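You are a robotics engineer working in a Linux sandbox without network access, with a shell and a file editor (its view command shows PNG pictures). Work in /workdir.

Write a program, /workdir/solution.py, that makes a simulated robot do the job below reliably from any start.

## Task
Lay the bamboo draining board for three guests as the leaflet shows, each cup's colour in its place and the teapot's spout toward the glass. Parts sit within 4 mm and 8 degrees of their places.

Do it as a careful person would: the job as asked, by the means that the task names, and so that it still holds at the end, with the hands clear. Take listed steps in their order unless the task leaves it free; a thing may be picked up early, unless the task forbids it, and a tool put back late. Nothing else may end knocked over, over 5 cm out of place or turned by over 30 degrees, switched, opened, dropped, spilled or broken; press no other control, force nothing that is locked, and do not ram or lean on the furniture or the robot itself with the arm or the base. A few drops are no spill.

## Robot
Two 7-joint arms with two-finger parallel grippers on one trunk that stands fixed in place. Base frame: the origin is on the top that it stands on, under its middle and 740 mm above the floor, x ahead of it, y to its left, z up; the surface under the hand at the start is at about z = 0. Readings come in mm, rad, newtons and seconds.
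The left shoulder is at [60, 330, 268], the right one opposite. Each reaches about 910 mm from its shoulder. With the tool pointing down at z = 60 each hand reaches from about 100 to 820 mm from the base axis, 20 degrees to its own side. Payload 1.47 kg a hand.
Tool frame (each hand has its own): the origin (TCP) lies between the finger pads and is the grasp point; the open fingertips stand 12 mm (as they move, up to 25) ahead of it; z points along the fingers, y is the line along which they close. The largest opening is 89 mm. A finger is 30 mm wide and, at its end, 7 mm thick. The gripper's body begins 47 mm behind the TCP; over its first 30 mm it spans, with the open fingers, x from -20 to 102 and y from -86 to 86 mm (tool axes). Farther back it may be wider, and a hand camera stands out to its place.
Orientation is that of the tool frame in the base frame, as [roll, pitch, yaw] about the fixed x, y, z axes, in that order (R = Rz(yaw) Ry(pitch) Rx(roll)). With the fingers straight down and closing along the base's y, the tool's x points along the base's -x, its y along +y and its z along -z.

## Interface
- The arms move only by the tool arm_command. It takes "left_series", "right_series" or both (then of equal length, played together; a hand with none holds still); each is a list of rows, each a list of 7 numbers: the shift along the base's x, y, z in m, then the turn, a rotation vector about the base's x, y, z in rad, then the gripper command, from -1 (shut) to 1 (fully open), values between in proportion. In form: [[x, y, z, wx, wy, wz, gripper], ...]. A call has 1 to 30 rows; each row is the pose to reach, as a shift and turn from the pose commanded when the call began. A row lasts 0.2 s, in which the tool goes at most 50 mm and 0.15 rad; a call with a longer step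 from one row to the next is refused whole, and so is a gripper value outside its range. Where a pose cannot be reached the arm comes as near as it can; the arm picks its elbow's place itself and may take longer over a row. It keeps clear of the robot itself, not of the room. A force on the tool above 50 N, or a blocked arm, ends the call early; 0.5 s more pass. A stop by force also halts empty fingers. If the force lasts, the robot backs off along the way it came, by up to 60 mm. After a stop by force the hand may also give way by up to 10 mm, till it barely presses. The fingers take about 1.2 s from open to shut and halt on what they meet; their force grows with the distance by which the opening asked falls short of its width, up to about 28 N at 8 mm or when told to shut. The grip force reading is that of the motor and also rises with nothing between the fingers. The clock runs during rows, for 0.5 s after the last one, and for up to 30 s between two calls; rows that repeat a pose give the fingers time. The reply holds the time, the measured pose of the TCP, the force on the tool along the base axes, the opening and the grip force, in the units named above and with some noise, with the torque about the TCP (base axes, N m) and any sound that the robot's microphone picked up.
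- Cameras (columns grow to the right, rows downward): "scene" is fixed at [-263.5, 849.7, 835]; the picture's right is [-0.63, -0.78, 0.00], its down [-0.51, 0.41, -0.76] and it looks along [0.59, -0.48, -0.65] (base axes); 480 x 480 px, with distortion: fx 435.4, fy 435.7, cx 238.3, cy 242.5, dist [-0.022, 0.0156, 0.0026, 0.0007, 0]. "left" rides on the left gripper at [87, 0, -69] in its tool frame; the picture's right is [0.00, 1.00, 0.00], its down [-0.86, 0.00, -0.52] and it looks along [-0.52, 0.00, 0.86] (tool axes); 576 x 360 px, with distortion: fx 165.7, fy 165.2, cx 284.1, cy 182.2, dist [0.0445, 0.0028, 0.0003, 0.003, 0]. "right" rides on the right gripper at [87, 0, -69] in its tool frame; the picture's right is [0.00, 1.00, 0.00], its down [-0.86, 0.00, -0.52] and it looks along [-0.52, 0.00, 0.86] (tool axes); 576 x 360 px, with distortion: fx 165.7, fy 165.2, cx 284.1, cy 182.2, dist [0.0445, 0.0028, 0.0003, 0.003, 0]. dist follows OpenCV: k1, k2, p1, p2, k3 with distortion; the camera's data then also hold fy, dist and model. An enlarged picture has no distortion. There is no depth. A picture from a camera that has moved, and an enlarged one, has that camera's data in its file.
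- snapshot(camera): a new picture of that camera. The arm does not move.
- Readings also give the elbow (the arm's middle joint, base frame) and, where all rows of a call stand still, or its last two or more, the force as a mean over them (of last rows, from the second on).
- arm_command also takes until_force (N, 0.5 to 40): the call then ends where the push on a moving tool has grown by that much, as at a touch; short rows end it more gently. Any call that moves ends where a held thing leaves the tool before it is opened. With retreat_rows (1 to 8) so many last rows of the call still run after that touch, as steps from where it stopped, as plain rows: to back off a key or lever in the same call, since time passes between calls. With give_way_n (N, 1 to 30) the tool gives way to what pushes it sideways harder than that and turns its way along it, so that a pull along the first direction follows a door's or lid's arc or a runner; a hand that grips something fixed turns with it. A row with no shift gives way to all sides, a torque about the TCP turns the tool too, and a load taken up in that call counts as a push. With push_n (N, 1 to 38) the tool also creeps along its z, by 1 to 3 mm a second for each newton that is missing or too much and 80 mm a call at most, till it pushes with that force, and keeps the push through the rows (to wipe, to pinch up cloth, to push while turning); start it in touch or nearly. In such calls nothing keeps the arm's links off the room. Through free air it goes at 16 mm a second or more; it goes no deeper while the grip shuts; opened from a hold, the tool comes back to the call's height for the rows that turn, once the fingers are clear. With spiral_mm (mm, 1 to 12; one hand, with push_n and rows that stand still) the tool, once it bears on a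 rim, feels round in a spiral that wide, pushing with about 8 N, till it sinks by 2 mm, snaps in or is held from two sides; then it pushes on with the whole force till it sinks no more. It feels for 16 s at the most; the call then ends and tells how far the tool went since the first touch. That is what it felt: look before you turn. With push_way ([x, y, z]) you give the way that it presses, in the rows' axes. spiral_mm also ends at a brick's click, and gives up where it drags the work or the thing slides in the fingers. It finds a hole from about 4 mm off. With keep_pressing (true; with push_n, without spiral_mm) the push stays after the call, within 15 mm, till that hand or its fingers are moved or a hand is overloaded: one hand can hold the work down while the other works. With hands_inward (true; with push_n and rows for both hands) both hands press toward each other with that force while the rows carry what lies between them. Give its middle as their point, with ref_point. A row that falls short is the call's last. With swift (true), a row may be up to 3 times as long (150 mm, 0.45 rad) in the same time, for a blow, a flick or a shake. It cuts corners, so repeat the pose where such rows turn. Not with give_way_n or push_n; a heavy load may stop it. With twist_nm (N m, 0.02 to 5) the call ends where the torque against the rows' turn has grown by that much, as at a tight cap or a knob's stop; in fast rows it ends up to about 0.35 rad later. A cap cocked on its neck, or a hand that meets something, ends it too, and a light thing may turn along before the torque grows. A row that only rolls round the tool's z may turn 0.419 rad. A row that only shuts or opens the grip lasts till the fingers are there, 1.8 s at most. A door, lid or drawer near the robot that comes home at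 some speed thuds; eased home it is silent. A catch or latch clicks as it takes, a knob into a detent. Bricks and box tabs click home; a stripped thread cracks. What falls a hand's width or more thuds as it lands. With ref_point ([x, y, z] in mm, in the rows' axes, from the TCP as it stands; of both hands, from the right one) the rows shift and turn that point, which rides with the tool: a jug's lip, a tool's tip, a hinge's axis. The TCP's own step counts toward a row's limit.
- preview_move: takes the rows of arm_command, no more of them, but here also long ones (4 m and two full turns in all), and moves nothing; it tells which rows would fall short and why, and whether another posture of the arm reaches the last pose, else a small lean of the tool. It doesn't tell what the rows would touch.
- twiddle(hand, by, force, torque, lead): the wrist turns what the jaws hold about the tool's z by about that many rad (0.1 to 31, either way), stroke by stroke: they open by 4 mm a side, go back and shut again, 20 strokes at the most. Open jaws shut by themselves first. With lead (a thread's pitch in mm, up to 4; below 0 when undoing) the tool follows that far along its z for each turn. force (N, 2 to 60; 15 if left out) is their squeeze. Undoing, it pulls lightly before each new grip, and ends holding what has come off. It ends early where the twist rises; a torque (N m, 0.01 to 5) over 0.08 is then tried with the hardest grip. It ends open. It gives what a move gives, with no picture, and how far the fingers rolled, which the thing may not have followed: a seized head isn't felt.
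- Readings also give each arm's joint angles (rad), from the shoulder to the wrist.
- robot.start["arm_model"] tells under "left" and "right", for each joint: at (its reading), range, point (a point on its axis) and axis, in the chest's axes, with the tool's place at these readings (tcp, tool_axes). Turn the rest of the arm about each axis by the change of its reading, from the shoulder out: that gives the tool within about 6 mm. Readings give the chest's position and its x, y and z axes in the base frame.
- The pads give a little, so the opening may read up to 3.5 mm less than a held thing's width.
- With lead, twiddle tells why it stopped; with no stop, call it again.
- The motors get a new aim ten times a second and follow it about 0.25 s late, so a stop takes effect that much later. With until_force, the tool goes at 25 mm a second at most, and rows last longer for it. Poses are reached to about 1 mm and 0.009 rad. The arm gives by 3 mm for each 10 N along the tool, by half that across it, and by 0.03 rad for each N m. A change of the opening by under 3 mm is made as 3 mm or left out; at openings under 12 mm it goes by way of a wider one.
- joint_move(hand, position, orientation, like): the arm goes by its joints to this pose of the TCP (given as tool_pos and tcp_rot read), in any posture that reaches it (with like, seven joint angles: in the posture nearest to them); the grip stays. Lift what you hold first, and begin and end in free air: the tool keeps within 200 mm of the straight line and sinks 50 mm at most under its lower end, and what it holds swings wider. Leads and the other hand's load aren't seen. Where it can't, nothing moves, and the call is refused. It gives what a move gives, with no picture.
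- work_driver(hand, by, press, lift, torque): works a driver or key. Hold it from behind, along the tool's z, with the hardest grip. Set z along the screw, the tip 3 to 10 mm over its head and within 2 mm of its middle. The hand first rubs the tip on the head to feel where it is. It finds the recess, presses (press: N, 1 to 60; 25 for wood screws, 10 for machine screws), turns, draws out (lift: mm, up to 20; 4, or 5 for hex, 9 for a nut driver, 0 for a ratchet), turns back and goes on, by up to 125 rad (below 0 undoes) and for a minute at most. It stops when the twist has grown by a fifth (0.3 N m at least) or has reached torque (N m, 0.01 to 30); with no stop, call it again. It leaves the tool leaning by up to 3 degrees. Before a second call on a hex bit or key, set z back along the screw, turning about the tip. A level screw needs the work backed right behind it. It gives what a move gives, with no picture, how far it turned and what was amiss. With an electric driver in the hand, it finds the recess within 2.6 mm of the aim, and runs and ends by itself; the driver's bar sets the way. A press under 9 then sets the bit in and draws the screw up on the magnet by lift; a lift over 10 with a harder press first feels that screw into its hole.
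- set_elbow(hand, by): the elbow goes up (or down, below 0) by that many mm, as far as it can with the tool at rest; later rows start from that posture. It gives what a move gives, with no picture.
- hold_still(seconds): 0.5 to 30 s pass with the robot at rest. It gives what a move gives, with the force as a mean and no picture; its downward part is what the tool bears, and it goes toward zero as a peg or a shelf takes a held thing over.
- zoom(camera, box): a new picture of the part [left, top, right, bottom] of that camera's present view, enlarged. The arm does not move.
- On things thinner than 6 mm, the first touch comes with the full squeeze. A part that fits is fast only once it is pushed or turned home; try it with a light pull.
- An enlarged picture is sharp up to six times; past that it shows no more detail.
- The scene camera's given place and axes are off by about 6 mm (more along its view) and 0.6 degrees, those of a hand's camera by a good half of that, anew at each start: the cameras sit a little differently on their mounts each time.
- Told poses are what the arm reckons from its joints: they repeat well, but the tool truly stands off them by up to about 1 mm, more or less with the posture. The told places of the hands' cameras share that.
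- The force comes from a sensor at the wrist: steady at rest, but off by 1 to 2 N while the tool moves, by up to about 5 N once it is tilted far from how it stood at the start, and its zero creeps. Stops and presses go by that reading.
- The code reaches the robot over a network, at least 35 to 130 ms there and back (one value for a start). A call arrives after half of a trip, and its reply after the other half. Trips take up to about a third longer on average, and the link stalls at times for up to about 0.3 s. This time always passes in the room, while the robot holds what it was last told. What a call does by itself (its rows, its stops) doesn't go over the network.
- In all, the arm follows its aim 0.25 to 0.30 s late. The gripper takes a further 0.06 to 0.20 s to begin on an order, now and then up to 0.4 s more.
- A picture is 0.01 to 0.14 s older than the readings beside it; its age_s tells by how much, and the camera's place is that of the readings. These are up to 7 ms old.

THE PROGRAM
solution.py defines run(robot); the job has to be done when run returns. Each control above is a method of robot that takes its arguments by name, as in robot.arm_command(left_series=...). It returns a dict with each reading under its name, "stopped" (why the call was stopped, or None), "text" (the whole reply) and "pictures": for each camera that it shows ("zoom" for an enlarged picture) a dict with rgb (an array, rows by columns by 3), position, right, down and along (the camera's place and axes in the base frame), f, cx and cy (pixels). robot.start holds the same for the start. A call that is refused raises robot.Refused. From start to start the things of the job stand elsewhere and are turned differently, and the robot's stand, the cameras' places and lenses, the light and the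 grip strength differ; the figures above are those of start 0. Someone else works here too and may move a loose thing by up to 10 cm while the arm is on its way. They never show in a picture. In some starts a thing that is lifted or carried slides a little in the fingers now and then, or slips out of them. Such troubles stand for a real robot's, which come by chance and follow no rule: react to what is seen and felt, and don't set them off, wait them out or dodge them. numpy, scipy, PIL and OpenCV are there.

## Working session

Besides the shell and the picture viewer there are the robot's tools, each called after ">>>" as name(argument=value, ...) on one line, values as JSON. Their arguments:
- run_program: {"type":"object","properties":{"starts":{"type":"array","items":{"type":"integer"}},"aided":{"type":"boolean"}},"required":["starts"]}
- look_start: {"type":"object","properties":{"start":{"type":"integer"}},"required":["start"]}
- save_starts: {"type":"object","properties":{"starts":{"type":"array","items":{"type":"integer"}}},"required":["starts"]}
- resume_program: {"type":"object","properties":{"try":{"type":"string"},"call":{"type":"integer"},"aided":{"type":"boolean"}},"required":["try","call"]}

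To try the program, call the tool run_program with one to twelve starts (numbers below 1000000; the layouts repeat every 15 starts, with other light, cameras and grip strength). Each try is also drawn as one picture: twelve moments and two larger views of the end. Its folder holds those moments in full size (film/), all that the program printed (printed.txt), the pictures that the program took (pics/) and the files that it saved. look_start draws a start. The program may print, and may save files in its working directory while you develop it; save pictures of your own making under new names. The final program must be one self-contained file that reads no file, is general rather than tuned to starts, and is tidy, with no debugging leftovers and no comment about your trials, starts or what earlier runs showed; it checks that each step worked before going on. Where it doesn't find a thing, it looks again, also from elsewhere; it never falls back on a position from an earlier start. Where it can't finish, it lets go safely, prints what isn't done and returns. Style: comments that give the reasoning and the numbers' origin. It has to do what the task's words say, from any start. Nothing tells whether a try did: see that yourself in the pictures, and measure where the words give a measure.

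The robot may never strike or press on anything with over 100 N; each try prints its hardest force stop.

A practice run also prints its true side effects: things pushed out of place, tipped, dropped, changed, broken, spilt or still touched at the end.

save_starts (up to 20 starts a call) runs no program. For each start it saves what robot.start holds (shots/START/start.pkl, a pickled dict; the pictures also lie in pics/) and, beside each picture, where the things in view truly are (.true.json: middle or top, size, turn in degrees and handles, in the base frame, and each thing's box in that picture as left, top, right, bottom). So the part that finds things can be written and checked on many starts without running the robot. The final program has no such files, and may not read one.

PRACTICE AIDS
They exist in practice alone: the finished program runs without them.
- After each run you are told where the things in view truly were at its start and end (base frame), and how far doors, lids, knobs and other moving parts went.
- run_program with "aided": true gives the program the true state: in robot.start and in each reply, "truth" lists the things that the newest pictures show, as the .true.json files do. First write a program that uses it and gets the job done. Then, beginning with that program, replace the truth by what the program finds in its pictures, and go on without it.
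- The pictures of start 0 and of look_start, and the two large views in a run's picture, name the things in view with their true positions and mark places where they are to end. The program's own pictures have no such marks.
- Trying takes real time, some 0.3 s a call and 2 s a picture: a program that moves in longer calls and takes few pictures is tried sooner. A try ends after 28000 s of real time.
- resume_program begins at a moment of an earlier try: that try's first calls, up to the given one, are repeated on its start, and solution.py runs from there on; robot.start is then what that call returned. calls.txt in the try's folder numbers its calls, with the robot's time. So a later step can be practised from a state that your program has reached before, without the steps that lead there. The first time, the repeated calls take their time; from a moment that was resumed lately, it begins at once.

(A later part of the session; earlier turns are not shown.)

```bash
cd /workdir; ls; wc -l src/*; cat build.sh; ls runs | tail -20
```

```text
build.sh
dev
lg.sh
log.txt
mont.py
pics
runs
shots
solution.py
src
start0
tab.py
  103 src/10_geometry.py
  186 src/20_shapes.py
  311 src/30_vision.py
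  215 src/40_arm.py
  244 src/50_scene.py
  233 src/60_planner.py
  483 src/70_job.py
 1775 total
#!/bin/sh
# build.sh        -> dev build with logging;  build.sh final -> clean build
cd /workdir
if [ "$1" = final ]; then cat src/*.py | grep -v '#D$' > solution.py; else cat src/*.py dev/hooks.py $1 > solution.py; fi
python3 -c "import ast;ast.parse(open('solution.py').read())"
019_start104
019_start115
019_start98
019_start99
020_start106
020_start108
020_start111
020_start112
020_start113
020_start114
020_start119
020_start130
021_start120
021_start122
021_start127
021_start128
021_start129
021_start133
021_start134
021_start145
```

```bash
cd /workdir; cat src/10_geometry.py src/20_shapes.py
```

```text
import itertools
from collections import Counter
from dataclasses import dataclass
from functools import cache, cached_property

import cv2
import numpy as np
from scipy import fft, ndimage
from scipy.spatial import Delaunay
from scipy.spatial.transform import Rotation

# ---------------------------------------------------------------------------
# Geometry.  Lengths are in mm, angles in rad, poses are 4 x 4 matrices.
# ---------------------------------------------------------------------------

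UP = np.array([0.0, 0.0, 1.0])


def pose_of(position=(0, 0, 0), turn=(0, 0, 0)):
    pose = np.eye(4)
    pose[:3, :3] = Rotation.from_rotvec(turn).as_matrix()
    pose[:3, 3] = position
    return pose


def upright(x, y, z=0.0, yaw=0.0):
    return pose_of((x, y, z), (0, 0, yaw))


def raised(pose, by):
    return upright(0, 0, by) @ pose


def apply(pose, points):
    return np.asarray(points, float) @ pose[:3, :3].T + pose[:3, 3]


def inverse(pose):
    return np.linalg.inv(pose)


def nudged(pose, step):
    """The pose shifted by step[:3] and turned about its own origin by step[3:]."""
    moved = pose_of(pose[:3, 3] + step[:3], step[3:])
    moved[:3, :3] = moved[:3, :3] @ pose[:3, :3]
    return moved


def yaw_of(pose):
    return np.arctan2(pose[1, 0], pose[0, 0])


def tilt_of(pose):
    return np.arccos(np.clip(pose[2, 2], -1, 1))


def levelled(pose):
    return upright(*pose[:3, 3], yaw_of(pose))


def apart(a, b):
    """Distance between two poses as seen from above."""
    return np.hypot(*(a[:2, 3] - b[:2, 3]))


def wrap(angle, period=2 * np.pi):
    return (angle + period / 2) % period - period / 2


def corners(box):
    """The eight corners of a box given as (x0, x1, y0, y1, z0, z1)."""
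    return np.array(list(itertools.product(box[0:2], box[2:4], box[4:6])), float)


# An outline is an array with one row for each edge point: its place, its
# tangent, and +1 / -1 / 0 for a brighter left side / right side / either.

def circle(radius, z, centre=(0, 0), bright=0, spacing=2.0):
    angle = np.linspace(0, 2 * np.pi, max(16, int(2 * np.pi * radius / spacing)), endpoint=False)
    cos, sin, one = np.cos(angle), np.sin(angle), np.ones_like(angle)
    return np.c_[centre[0] + radius * cos, centre[1] + radius * sin, z * one, -sin, cos, 0 * one, bright * one]


def segment(start, end, bright=0, spacing=2.0):
    start, end = np.array(start, float), np.array(end, float)
    length = np.linalg.norm(end - start)
    count = max(1, int(length / spacing))
    points = start + np.outer((np.arange(count) + 0.5) / count, end - start)
    return np.c_[points, np.tile((end - start) / length, (count, 1)), np.full(count, bright)]


def polygon(ends, bright=0, spacing=2.0):
    return np.vstack([segment(a, b, bright, spacing) for a, b in zip(ends, ends[1:] + ends[:1])])


def rectangle(length, width, z, centre=(0, 0), bright=0, spacing=2.0):
    return polygon([(centre[0] + i * length / 2, centre[1] + j * width / 2, z)
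                    for i, j in ((-1, -1), (1, -1), (1, 1), (-1, 1))], bright, spacing)


def carried(pose, outline):
    return np.c_[apply(pose, outline[:, :3]), outline[:, 3:6] @ pose[:3, :3].T, outline[:, 6]]



# ---------------------------------------------------------------------------
# The things of the job.  Their sizes are measured from close pictures; each
# has its origin in the middle of its foot, and z up.
# ---------------------------------------------------------------------------

@dataclass(eq=False)
class Shape:
    edges: np.ndarray        # its sharp edges
    body: list               # blocks that enclose it: (x, y, half length, half width, rounding, top, slant toward y)
    width: float = 0.0       # between the pads
    tips: float = 0.0        # how high over its foot the fingertips go
    period: float = 0.0      # the turn after which it looks the same; 0 if it is round
    grain: float = 1.0       # of the grid on which it is searched for
    skirt: np.ndarray = None  # edges at the foot of a wall, which show only from their right side
    tubes: np.ndarray = None  # an outline of centre lines, with a radius in the last column
    skin: np.ndarray = None  # points all over a rounded body, where its edges alone would tell too little
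    plan: np.ndarray = None  # the level outline that is searched for; by default the edges level with the first
    stands: np.ndarray = None  # of a part on its side: where its upright frame lies

    def __post_init__(self):
        if self.plan is None:
            self.plan = self.edges[self.edges[:, 2] == self.edges[:1, 2]]

    @property
    def height(self):
        return max(block[5] for block in self.body)

    @property
    def radius(self):
        return max(np.hypot(abs(x) + length, abs(y) + width) + rounding for x, y, length, width, rounding, *_ in self.body)

    @cached_property
    def hulls(self):
        """For each block, points round its bottom and its top."""
        ring = circle(1.0, 0.0)[:, :2] @ pose_of(turn=(0, 0, 0.01))[:2, :2]
        return [np.array([(u, v + slant * z, z) for u, v in (x, y) + np.sign(ring) * (length, width) + rounding * ring
                          for z in (0, top)]) for x, y, length, width, rounding, top, slant in self.body]

    def with_silhouette(self, outline, pose, eye):
        """This outline less what the rounded body hides, and that body's own outline against what lies behind it."""
        sight = apply(pose, self.skin) - eye
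        middle = sight.mean(axis=0)
        axes = Rotation.align_vectors([UP], [middle])[0].as_matrix()

        def flat(rays):
            return (np.linalg.norm(middle) * (rays @ axes[:2].T) / (rays @ axes[2])[:, None]).astype(np.float32)

        ring = sight[cv2.convexHull(flat(sight), returnPoints=False)[:, 0]]
        ring = np.vstack([ring, ring[0]])
        way = np.r_[0, np.cumsum(np.linalg.norm(np.diff(flat(ring), axis=0), axis=1))]
        points = np.array([np.interp(np.arange(0, way[-1], 1.0), way, column) for column in ring.T]).T
        rays = points / np.linalg.norm(points, axis=1, keepdims=True)
        along = np.roll(rays, -1, axis=0) - np.roll(rays, 1, axis=0)
        along /= np.linalg.norm(along, axis=1, keepdims=True)
        edges = outline[:, :3] - eye
        hidden = ((edges - middle) @ middle > 0) & (Delaunay(flat(ring)).find_simplex(flat(edges)) >= 0)
        return np.vstack([outline[~hidden], np.c_[eye + points, along, np.zeros(len(points))]])

    def turned_like(self, pose, other):
        """Of the poses in which it looks the same, the one that is turned most nearly like the other."""
        turn = yaw_of(inverse(pose) @ other)
        return pose @ upright(0, 0, 0, turn - wrap(turn, self.period) if self.period else turn)

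    def tube_outline(self, pose, eye):
        """Round tubes have no edges; their sides lie square to the line of sight."""
        lines = carried(pose, self.tubes)
        side = np.cross(lines[:, 3:6], lines[:, :3] - eye)
        side *= lines[:, 6:] / np.linalg.norm(side, axis=1, keepdims=True)
        outline = np.vstack([np.c_[lines[:, :3] + sign * side, lines[:, 3:6], np.zeros(len(lines))] for sign in (-1, 1)])
        # Behind the belly they are hidden, and before it they are clay on clay.
        sight = outline[:, :3] - eye
        miss = np.linalg.norm(np.cross(sight, apply(pose, BELLY) - eye), axis=1) / np.linalg.norm(sight, axis=1)
        return outline[miss > self.width / 2 + 3]

    def outline_from(self, pose, eye):
        outlines = [carried(pose, self.edges)]
        if self.skirt is not None:
            skirt = carried(pose, self.skirt)
            sight = eye - skirt[:, :3]
            facing = (np.cross(skirt[:, 3:6], pose[:3, 2]) * sight).sum(axis=1) / np.linalg.norm(sight, axis=1)
            outlines.append(skirt[facing > 0.15])
        if self.tubes is not None:
            outlines.append(self.tube_outline(pose, eye))
        return np.vstack(outlines) if self.skin is None else self.with_silhouette(np.vstack(outlines), pose, eye)


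def drum(radius, top, x=0.0, y=0.0):
    return x, y, 0.0, 0.0, radius, top, 0.0


def slab(length, width, top, x=0.0, y=0.0, slant=0.0):
    return x, y, length / 2, width / 2, 0.0, top, slant


def rim(outer, inner, z):
    return np.vstack([circle(outer, z, spacing=1.5), circle(inner, z, spacing=1.5)])


def turned(profile):
    """Points on a round body whose outside runs through these (radius, z)."""
    return np.vstack([circle(radius, z)[:, :3] for radius, z in profile])


def on_its_side(shape, side, tilt):
    """A round part as it lies, tilted so far: the origin is under its middle, and x points to its mouth."""
    stands = pose_of(turn=(0, tilt, 0)) @ pose_of((0, 0, -shape.height / 2))
    stands = raised(stands, -apply(stands, turned(side))[:, 2].min())
    skin = apply(stands, turned(side))
    ends = [(z - shape.height / 2, sign * radius, shape.width / 2) for sign in (1, -1) for radius, z in side[::sign]]
    return Shape(carried(stands, shape.edges), [slab(2 * abs(skin[:, 0]).max(), shape.width, skin[:, 2].max())],
                 width=shape.width, tips=shape.width / 2 - 12, period=2 * np.pi, grain=shape.width / 14,
                 skin=skin, plan=polygon(ends), stands=stands)


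def tube(joints):
    """A centre line through these (x, z, radius) in the teapot's middle plane."""
    return np.vstack([np.c_[line[:, :6], np.linspace(a[2], b[2], len(line))]
                      for a, b in zip(joints, joints[1:])
                      for line in [segment((a[0], 0, a[1]), (b[0], 0, b[1]), spacing=1.5)]])


BOARD_TOP, POCKET_FLOOR = 35.0, 29.0
BELLY = (0, 0, 28)
JAR_SIDE = [(22.4, 0), (23.4, 10), (25.8, 34), (25.4, 46), (20.6, 58), (19.3, 72.4)]
GLASS_SIDE = [(20.3, 0), (22.4, 2), (25.2, 6), (26.6, 10), (28, 18), (28.9, 27), (28, 46), (26.9, 66)]
AROMA_CUP_SIDE = [(12, 0), (14, 6), (15.4, 14), (16.2, 22), (16.5, 50)]
SPOUT = [(30, 19, 6.0), (41, 26, 5.0), (46, 39, 3.9), (52, 47, 3.2)]
HANDLE = [(-40 + 12 * np.cos(angle), 29 + 12 * np.sin(angle), 2.8) for angle in np.radians(np.arange(45, 316, 15))]

# The board's x runs to the robot's right and its y away from the robot.  Its
# top is brighter than the table and than the pockets, which tells the pockets'
# rims from their floors' edges.  The drain slots are too narrow to measure by.
BOARD = Shape(np.vstack([rectangle(360, 220, BOARD_TOP, bright=1, spacing=3)]
                        + [circle(radius, BOARD_TOP, (x, 48), -1) for x, radius in ((-118, 25.2), (0, 30.2), (118, 22.2))]
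                        + [rectangle(102.4, 54.4, BOARD_TOP, (x, -66), -1, 3) for x in (-113, 0, 113)]),
              [slab(360, 220, BOARD_TOP)], period=2 * np.pi, grain=3.0)

# The leaflet is an A3 sheet that leans back on a stand; its origin is the middle of its lower edge.
SHEET = [(-210, 0, 0), (210, 0, 0), (210, 134, 265), (-210, 134, 265)]
LEAFLET = Shape(polygon(SHEET, 1, 4), [slab(420, 196, 265, y=97, slant=134 / 265)], period=2 * np.pi, grain=3.0)

# The fingertips stop short of whatever the part is to stand in, and the pads cover its widest place.
JAR = Shape(circle(19.3, 72.4, spacing=1.0), [drum(26, 60), drum(20, 73)], width=52, tips=25,
            skirt=np.vstack([circle(18, 61, bright=1, spacing=0.5), circle(20, 61.2, spacing=1.0)]))
REST = Shape(rim(29, 20.2, 18), [drum(29, 18)], width=58, tips=8)
GLASS = Shape(rim(26.9, 23.8, 66), [drum(29, 66)], width=58, tips=18, skin=turned(GLASS_SIDE))
TEAPOT = Shape(rim(19.9, 16.8, 50), [drum(29, 50), slab(112, 12, 50)], width=58, tips=15, period=2 * np.pi,
               tubes=np.vstack([tube(SPOUT), tube(HANDLE)]))
LID = Shape(np.vstack([circle(21, 8.8, spacing=1.0), circle(4, 29.2, spacing=1.0)]), [drum(21, 16), drum(7.5, 29)],
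            width=14.5, tips=18, skirt=circle(21, 7, spacing=1.0),
            skin=turned([(5.6, 17), (7, 20), (7.1, 24.5), (4, 29.2)]))
SIEVE = Shape(rim(29.4, 26.3, 26), [drum(29.5, 26)], width=59, tips=18.5)
COASTER = Shape(np.vstack([rectangle(99.3, 51.3, 17), circle(13.6, 17, (-26, 0)), circle(13.6, 17, (26, 0))]),
                [slab(100, 52, 17)], width=52, tips=8, period=np.pi, grain=1.5)
AROMA_CUP = Shape(rim(16.5, 13.4, 50), [drum(16.5, 50)], width=33, tips=26)
TASTING_CUP = Shape(rim(24.5, 21.4, 31), [drum(24.5, 31)], width=49, tips=18)

# What is taller than its foot is wide may tip over if it slips, and then rests on the stretch of its side under its weight.
FALLEN = {JAR: on_its_side(JAR, JAR_SIDE, 1.6), GLASS: on_its_side(GLASS, GLASS_SIDE, 1.53),
          AROMA_CUP: on_its_side(AROMA_CUP, AROMA_CUP_SIDE, 1.55)}

# The robot's own stand: both arms' columns, and the camera pole with its drum and plate.
STAND = Shape(np.zeros((0, 7)), [drum(62, 340, 60, 330), drum(62, 340, 60, -330), drum(52, 75, -5),
                                 slab(202, 60, 112, -29), drum(25, 900, -10)])
# The table is 1400 by 850 mm, with the board near its middle and a wall at its left end.
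TABLE_HALF, TABLE_FRONT = 690.0, 760.0
WALL = Shape(np.zeros((0, 7)), [slab(3000, 100, 2000, y=50)])

# The guests' colours from the left, as log(green / red) and log(blue / green) inside a cup.
# A colour cast moves these by up to 0.2, under half of the way from one to another.
TINTS = {"green": (0.4, -0.38), "white": (0.0, -0.1), "blue": (0.58, 0.63)}

# The leaflet's steps in their order: the part, its shape, what it stands on,
# its foot's place on that, and how deep it sinks in there.  The teapot's x is
# its spout, and the glass lies toward the board's +x.
STEPS = ([("leaf jar", JAR, "board", (-118, 48, POCKET_FLOOR), 6),
          ("pot rest", REST, "board", (0, 48, POCKET_FLOOR), 6),
          ("glass", GLASS, "board", (118, 48, POCKET_FLOOR), 6),
          ("teapot", TEAPOT, "pot rest", (0, 0, 13), 5),
          ("sieve", SIEVE, "glass", (0, 0, 50.2), 16),
          ("lid", LID, "teapot", (0, 0, 42.6), 7)]
         + [(f"{guest} cups' coaster", COASTER, "board", (113 * (k - 1), -66, POCKET_FLOOR), 6) for k, guest in enumerate(TINTS)]
         + [(f"{guest} aroma cup", AROMA_CUP, f"{guest} cups' coaster", (-26, 0, 12.1), 5) for guest in TINTS]
         + [(f"{guest} tasting cup", TASTING_CUP, f"{guest} cups' coaster", (26, 0, 12.1), 5) for guest in TINTS])
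```

```bash
cd /workdir; cat src/30_vision.py
```

```text
# ---------------------------------------------------------------------------
# Seeing.  Everything is found by its edges: they hold under any light.
# ---------------------------------------------------------------------------

def camera_pose(picture):
    axes = np.array([picture["right"], picture["down"], picture["along"]]).T
    return pose_of(picture["position"], Rotation.from_matrix(axes).as_rotvec())


def slopes(image, blur):
    smooth = cv2.GaussianBlur(image, (0, 0), blur)
    return cv2.Sobel(smooth, cv2.CV_32F, 1, 0, scale=1 / 8), cv2.Sobel(smooth, cv2.CV_32F, 0, 1, scale=1 / 8)


def faint_slope(squares):
    """The slope at which an edge counts half.  Most pixels show plain surfaces, so the median is the grain's."""
    return 0.5 + 2.5 * np.sqrt(np.median(squares))


class View:
    """An enlarged (and so undistorted) picture of a hand camera."""

    def __init__(self, picture, tool, opening, mount):
        self.rgb = picture["rgb"]
        self.tool, self.told = tool, camera_pose(picture)
        self.camera = self.told @ mount
        self.f, self.centre = picture["f"], np.array([picture["cx"], picture["cy"]])
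        gx, gy = slopes(self.rgb.astype(np.float32), 1.0)
        self.faint = faint_slope((gx ** 2 + gy ** 2).sum(axis=2))
        self.free = np.zeros(self.rgb.shape[:2], np.uint8)
        self.free[3:-3, 3:-3] = 1
        for box in finger_boxes(opening) + HAND_BOXES[:1]:
            self.hide(self.free, apply(tool, corners(box)))

    @property
    def eye(self):
        return self.camera[:3, 3]

    def project(self, points):
        """Pixels and depths of points of the base frame."""
        local = (points - self.eye) @ self.camera[:3, :3]
        depth = local[..., 2]
        return self.centre + self.f * local[..., :2] / np.maximum(depth, 1e-3)[..., None], depth

    def hide(self, mask, points):
        """Clear the part of the mask that the hull of these points covers."""
        pixels, depth = self.project(points)
        if (depth > 5).sum() > 2:
            hull = cv2.convexHull(np.round(pixels[depth > 5]).astype(np.int32))
            cv2.fillConvexPoly(mask, hull, 0)
            cv2.polylines(mask, [hull], True, 0, 7)

    def behind(self, hulls):
        """The same view, less what the given bodies hide."""
        other = object.__new__(View)
        other.__dict__.update(self.__dict__, free=self.free.copy())
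        for hull in hulls:
            other.hide(other.free, hull)
        return other

    def shows(self, points):
        pixels, depth = self.project(points)
        height, width = self.free.shape
        column = np.clip(np.round(pixels[..., 0]), 0, width - 1).astype(int)
        row = np.clip(np.round(pixels[..., 1]), 0, height - 1).astype(int)
        return (depth > 10) & (self.free[row, column] > 0)

    def across(self, outline, offsets):
        """The colour slopes across and along an outline, at these pixel offsets to its side."""
        pixels = self.project(outline[:, :3])[0]
        along = self.project(outline[:, :3] + 0.1 * outline[:, 3:6])[0] - pixels
        along /= np.linalg.norm(along, axis=1, keepdims=True) + 1e-12
        left = np.c_[along[:, 1], -along[:, 0]]
        spots = (pixels[:, None] + offsets[None, :, None] * left[:, None]).astype(np.float32)
        # The slopes are worked out afresh for just this patch, since a survey holds a hundred pictures at once.
        x0, y0 = np.maximum(spots.min(axis=(0, 1)) - 5, 0).astype(int).tolist()
        x1, y1 = (spots.max(axis=(0, 1)) + 7).astype(int)
        gx, gy = (cv2.remap(g, spots[..., 0] - x0, spots[..., 1] - y0, cv2.INTER_LINEAR)
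                  for g in slopes(self.rgb[y0:y1, x0:x1].astype(np.float32), 1.0))
        return (gx * left[:, None, :1] + gy * left[:, None, 1:],
                gx * along[:, None, :1] + gy * along[:, None, 1:], left)

    def probe(self, outline, reach):
        """For each edge point in sight, the picture's nearest edge within reach (mm).

        Gives the points, how their pixels move across the edge as they move,
        the pixel offsets to the edges found, and weights.
        """
        outline = outline[self.shows(outline[:, :3])]
        if len(outline) == 0:
            return np.zeros((0, 3)), np.zeros((0, 3)), np.zeros(0), np.zeros(0)
        pixels, depth = self.project(outline[:, :3])
        span = np.clip(reach * self.f / depth, 1.5, 60)
        offsets = np.arange(-np.ceil(span.max()) - 1, np.ceil(span.max()) + 2)
        slope, _, left = self.across(outline, offsets)
        size = np.linalg.norm(slope, axis=2)
        inner = size[:, 1:-1]
        peak = (inner >= size[:, :-2]) & (inner > size[:, 2:]) & (np.abs(offsets[1:-1]) <= span[:, None])
        peak &= slope[:, 1:-1].sum(axis=2) * outline[:, 6:] >= 0
        best = (inner * peak * np.exp(-(offsets[1:-1] / span[:, None]) ** 2)).argmax(axis=1)
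        rows = np.arange(len(outline))
        before, at, after = (size[rows, best + k] for k in range(3))
        found = peak[rows, best]
        offset = offsets[best + 1] + found * 0.5 * (before - after) / np.minimum(before - 2 * at + after, -1e-9)
        ray = (pixels - self.centre) / self.f
        rate = (self.f / depth)[:, None] * np.c_[left, -(left * ray).sum(axis=1)] @ self.camera[:3, :3].T
        return outline[:, :3], rate, offset * found, found * at ** 2 / (at ** 2 + self.faint ** 2)

    def agreement(self, outline):
        """For each edge point in sight: near 1 on an edge of its direction, near 0 by chance."""
        outline = outline[self.shows(outline[:, :3])]
        if len(outline) == 0:
            return np.zeros(0)
        across, along, _ = self.across(outline, np.array([-0.5, 0.0, 0.5]))
        across, along = (across ** 2).sum(axis=(1, 2)), (along ** 2).sum(axis=(1, 2))
        return (across - along) / (across + along + 3 * self.faint ** 2)

    def from_above(self, grid):
        """The edges on a level grid of points, and how much this picture counts at each.

        An edge is a complex number of up to unit size at twice its normal's
        angle, which makes it the same whichever side is the brighter.
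        """
        step = grid[0, 1, 0] - grid[0, 0, 0]
        pixels, depth = self.project(grid)
        rise = self.eye[2] - grid[0, 0, 2]
        # Pixels to a grid step, in the direction that perspective shortens most.
        detail = step * self.f * rise / np.maximum(depth * np.linalg.norm(grid - self.eye, axis=2), 1)
        weight = ndimage.minimum_filter(self.shows(grid), 5) * np.clip(1.4 * detail - 0.4, 0, 1)
        if not weight.any():
            return 0.0, 0.0
        image = cv2.GaussianBlur(self.rgb.astype(np.float32), (0, 0), 0.4 * np.median(detail[weight > 0]))
        gx, gy = slopes(cv2.remap(image, pixels.astype(np.float32), None, cv2.INTER_LINEAR), 0.7)
        squares = (gx ** 2 + gy ** 2).sum(axis=2)
        return weight * ((gx + 1j * gy) ** 2).sum(axis=2) / (squares + faint_slope(squares[weight > 0]) ** 2), weight


def edge_map(views, grid):
    """The mean of the pictures' edges on a level grid.  Only edges at that height agree between pictures."""
    total, weights = np.zeros(grid.shape[:2], np.complex64), np.full(grid.shape[:2], 0.3)
    for view in views:
        shown = ndimage.binary_dilation(view.shows(grid[::12, ::12]))
        if shown.any():
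            part = tuple(slice(12 * cut.start, 12 * cut.stop) for cut in ndimage.find_objects(shown.astype(int))[0])
            edges, weight = view.from_above(grid[part])
            total[part] += edges
            weights[part] += weight
    return total / weights.astype(np.float32)


def search(shape, views, area, count, floor=0.0, yaws=None):
    """The likeliest poses of a shape that stands upright on a floor, within an area (x0, x1, y0, y1)."""
    step, edges = shape.grain, shape.plan
    reach = np.hypot(edges[:, 0], edges[:, 1]).max()
    margin = int(reach / step) + 4
    xs, ys = (low + step * (np.arange(fft.next_fast_len(int((high - low) / step) + 2 * margin + 1)) - margin)
              for low, high in (area[:2], area[2:]))
    grid = np.stack(np.broadcast_arrays(xs, ys[:, None], floor + edges[0, 2]), axis=2)
    spectrum = fft.fft2(edge_map(views, grid))
    if yaws is None:
        # In turns that move the farthest edge by two grid steps; a teapot's rim is round like a cup's.
        yaws = np.arange(0, shape.period, 2 * step / reach) if shape.period and shape.tubes is None else [0.0]
    best, best_yaw = np.full(spectrum.shape, -1.0), np.zeros(spectrum.shape)
    for yaw in yaws:
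        turned = carried(upright(0, 0, 0, yaw), edges)
        columns, rows = np.round(turned[:, :2] / step).astype(int).T
        template = np.zeros_like(spectrum)
        np.add.at(template, (rows, columns), -(turned[:, 3] + 1j * turned[:, 4]) ** 2)
        score = fft.ifft2(spectrum * fft.fft2(template).conj()).real
        best_yaw[score > best] = yaw
        best = np.maximum(best, score)
    best[(ys < area[2]) | (ys > area[3])] = -1
    best[:, (xs < area[0]) | (xs > area[1])] = -1
    peaks = np.argwhere((best == ndimage.maximum_filter(best, 21)) & (best > 0.05 * len(edges)))
    return [upright(xs[column], ys[row], floor, best_yaw[row, column])
            for row, column in sorted(peaks, key=lambda peak: -best[tuple(peak)])[:count]]


def robust_step(jacobian, offset, weight, spread, so_far, scale):
    """One Gauss-Newton step that disregards offsets well over scale (pixels).

    spread tells how far each unknown is likely to lie from its first guess,
    and so_far how far it has gone already.
    """
    step, trust = np.zeros(len(spread)), weight
    for _ in range(6):
        weighted = jacobian.T * trust
        step = np.linalg.solve(weighted @ jacobian + np.diag(1 / spread ** 2),
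                               weighted @ offset - so_far / spread ** 2)
        trust = weight / (1 + ((offset - jacobian @ step) / scale) ** 2) ** 2
    return step


def rigid_jacobian(points, rate, origin):
    return np.c_[rate, np.cross(points - origin, rate)]


def fit(shape, pose, views, spread, reaches=(2.5, 1.5, 1.0, 0.6)):
    """The pose, near the given one, at which a shape's edges lie on those of the pictures."""
    spread, so_far = np.maximum(spread * (1, 1, 1, 1, 1, shape.period > 0), 1e-6), np.zeros(6)
    for reach in reaches if views else ():
        points, rate, offset, weight = (np.concatenate(column) for column in zip(
            *(view.probe(shape.outline_from(pose, view.eye), reach) for view in views)))
        if weight.sum() < 5:
            break
        scale = np.maximum(0.6, 0.4 * reach * np.linalg.norm(rate, axis=1))
        step = robust_step(rigid_jacobian(points, rate, pose[:3, 3]), offset, weight, spread, so_far, scale)
        pose, so_far = nudged(pose, step), so_far + step
    return pose


def support(shape, pose, views):
    """How well the pictures bear a pose out (0 to 1), and how much of the shape they show (1: all, once)."""
    outlines = [shape.outline_from(pose, view.eye) for view in views]
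    values = np.concatenate([view.agreement(outline) for view, outline in zip(views, outlines)])
    return (values.mean() if len(values) else 0.0), len(values) / len(outlines[0])


def showing(shape, pose, views):
    return [view for view in views if view.shows(apply(pose, shape.plan[::4, :3])).any()]


def spout_turned(shape, pose, views):
    """The teapot's pose turned so that its spout and handle lie on those of the pictures."""
    def score(turned):
        values = np.concatenate([view.agreement(shape.tube_outline(turned, view.eye)) for view in views])
        return values.sum() / (len(values) + 30)
    return max((pose @ upright(0, 0, 0, yaw) for yaw in np.radians(np.arange(0, 360, 2))), key=score)


# How far a fit may go along and about x, y and z: on its floor, at any height, or tipped as well.
FLAT = np.array([3, 3, 0, 0, 0, 0.05])
UPRIGHT = np.array([3, 3, 3, 0, 0, 0.05])
ASKEW = np.array([3, 3, 3, 0.1, 0.1, 0.05])


def best_fit(shape, guesses, views, freedom, reaches=(2.5, 1.5, 1.0, 0.6)):
    """The best pose that a fit reaches from these guesses, its support, and how much of it shows."""
    best = None, 0.0, 0.0
    for guess in guesses if views else []:
        if shape.tubes is not None:
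            guess = spout_turned(shape, fit(shape, guess, views, freedom, reaches), views)
        pose = shape.turned_like(fit(shape, guess, views, freedom, reaches), guess)
        score, seen = support(shape, pose, views)
        if best[0] is None or score > best[1]:
            best = pose, score, seen
    return best


def refit_lying(shape, pose, views):
    """A fit to a part on its side easily takes one end for the other, or a shoulder for an end: try the neighbouring poses."""
    steps = [upright(*step) for step in ((0, 0, 0, np.pi), (10, 0), (-10, 0), (0, 5), (0, -5), (0, 0, 0, 0.3), (0, 0, 0, -0.3))]
    best, tries = (pose, 0.0), [pose, pose @ steps[0]]
    while True:
        other = best_fit(shape, [fit(shape, guess, views, 3 * FLAT, (8, 5, 3)) for guess in tries], views, ASKEW)
        if other[1] < best[1] + 0.03:
            return best[0]
        best, tries = other, [upright(*other[0][:2, 3], pose[2, 3], yaw_of(other[0])) @ step for step in steps]


def tipped_ways(shape, pose, eye):
    """Guesses that look alike from this eye, for a part that leans on its seat's edge or has slid in the fingers.

    A rim is 3 mm wide, so a fit from farther off than 2 mm would take one of its edges for the other.
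    """
    top = pose_of((0, 0, shape.edges[0, 2]))
    sight = eye - (pose @ top)[:3, 3]
    return [nudged(pose @ top, (*(sight * rise / sight[2]), *turn, 0)) @ inverse(top) for rise in (-8, -4, 0, 4, 8)
            for turn in ((0, 0), (0.15, 0), (-0.15, 0), (0, 0.15), (0, -0.15))]


def swivelled_ways(pose, tool, opening):
    """Guesses for a part that has turned between the pads, about their middles or their corners."""
    hinges = [tool @ pose_of((x, 0, fingertip(opening) - 6)) for x in (-10, 0, 10)]
    return [hinge @ pose_of(turn=(0, angle, 0)) @ inverse(hinge) @ pose for hinge in hinges for angle in np.arange(-1.5, 1.6, 0.15)]


def tint_inside(shape, pose, views):
    """A cup's colour as in TINTS.  Its rim often glares white, its inside does not."""
    points = apply(pose, np.vstack([circle(share * shape.width / 2, shape.height)[:, :3] for share in (0.2, 0.4, 0.6)]))
    colours = np.vstack([view.rgb[rows, columns] for view in views
                         for columns, rows in [np.round(view.project(points[view.shows(points)])[0]).astype(int).T]])
    colours = colours[colours.max(axis=1) < 250]
    return np.median(np.diff(np.log(colours + 10.0)), axis=0) if len(colours) else np.array(TINTS["white"])


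def fit_mount(board, pose, views):
    """How a hand camera truly sits on its mount, from views of the board with the wrist turned.

    The board lies level at a known height, which gives the camera's height and
    tilt; that it must not seem to move as the wrist turns gives the rest.
    """
    # The mount is said to be off by some 4 mm and 0.35 degrees.
    spread = np.array([50, 50, 1e-6, 1e-6, 1e-6, 0.1, 4, 4, 5, 0.007, 0.007, 0.007])
    mount, so_far = np.eye(4), np.zeros(12)
    for reach in (12, 8, 6, 4, 3, 2, 1.5, 1, 0.7):
        blocks = []
        for view in views:
            view.camera = view.told @ mount
            points, rate, offset, weight = view.probe(board.outline_from(pose, view.eye), reach)
            of_camera = -rigid_jacobian(points, rate, view.eye) @ np.kron(np.eye(2), view.told[:3, :3])
            blocks.append((np.c_[rigid_jacobian(points, rate, pose[:3, 3]), of_camera], offset, weight))
        jacobian, offset, weight = (np.concatenate(column) for column in zip(*blocks))
        scale = np.maximum(0.6, 0.4 * reach * np.linalg.norm(jacobian[:, :3], axis=1))
        step = robust_step(jacobian, offset, weight, spread, so_far, scale)
        pose, mount, so_far = nudged(pose, step[:6]), nudged(mount, step[6:]), so_far + step
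    for view in views:
        view.camera = view.told @ mount
    return mount, pose
```

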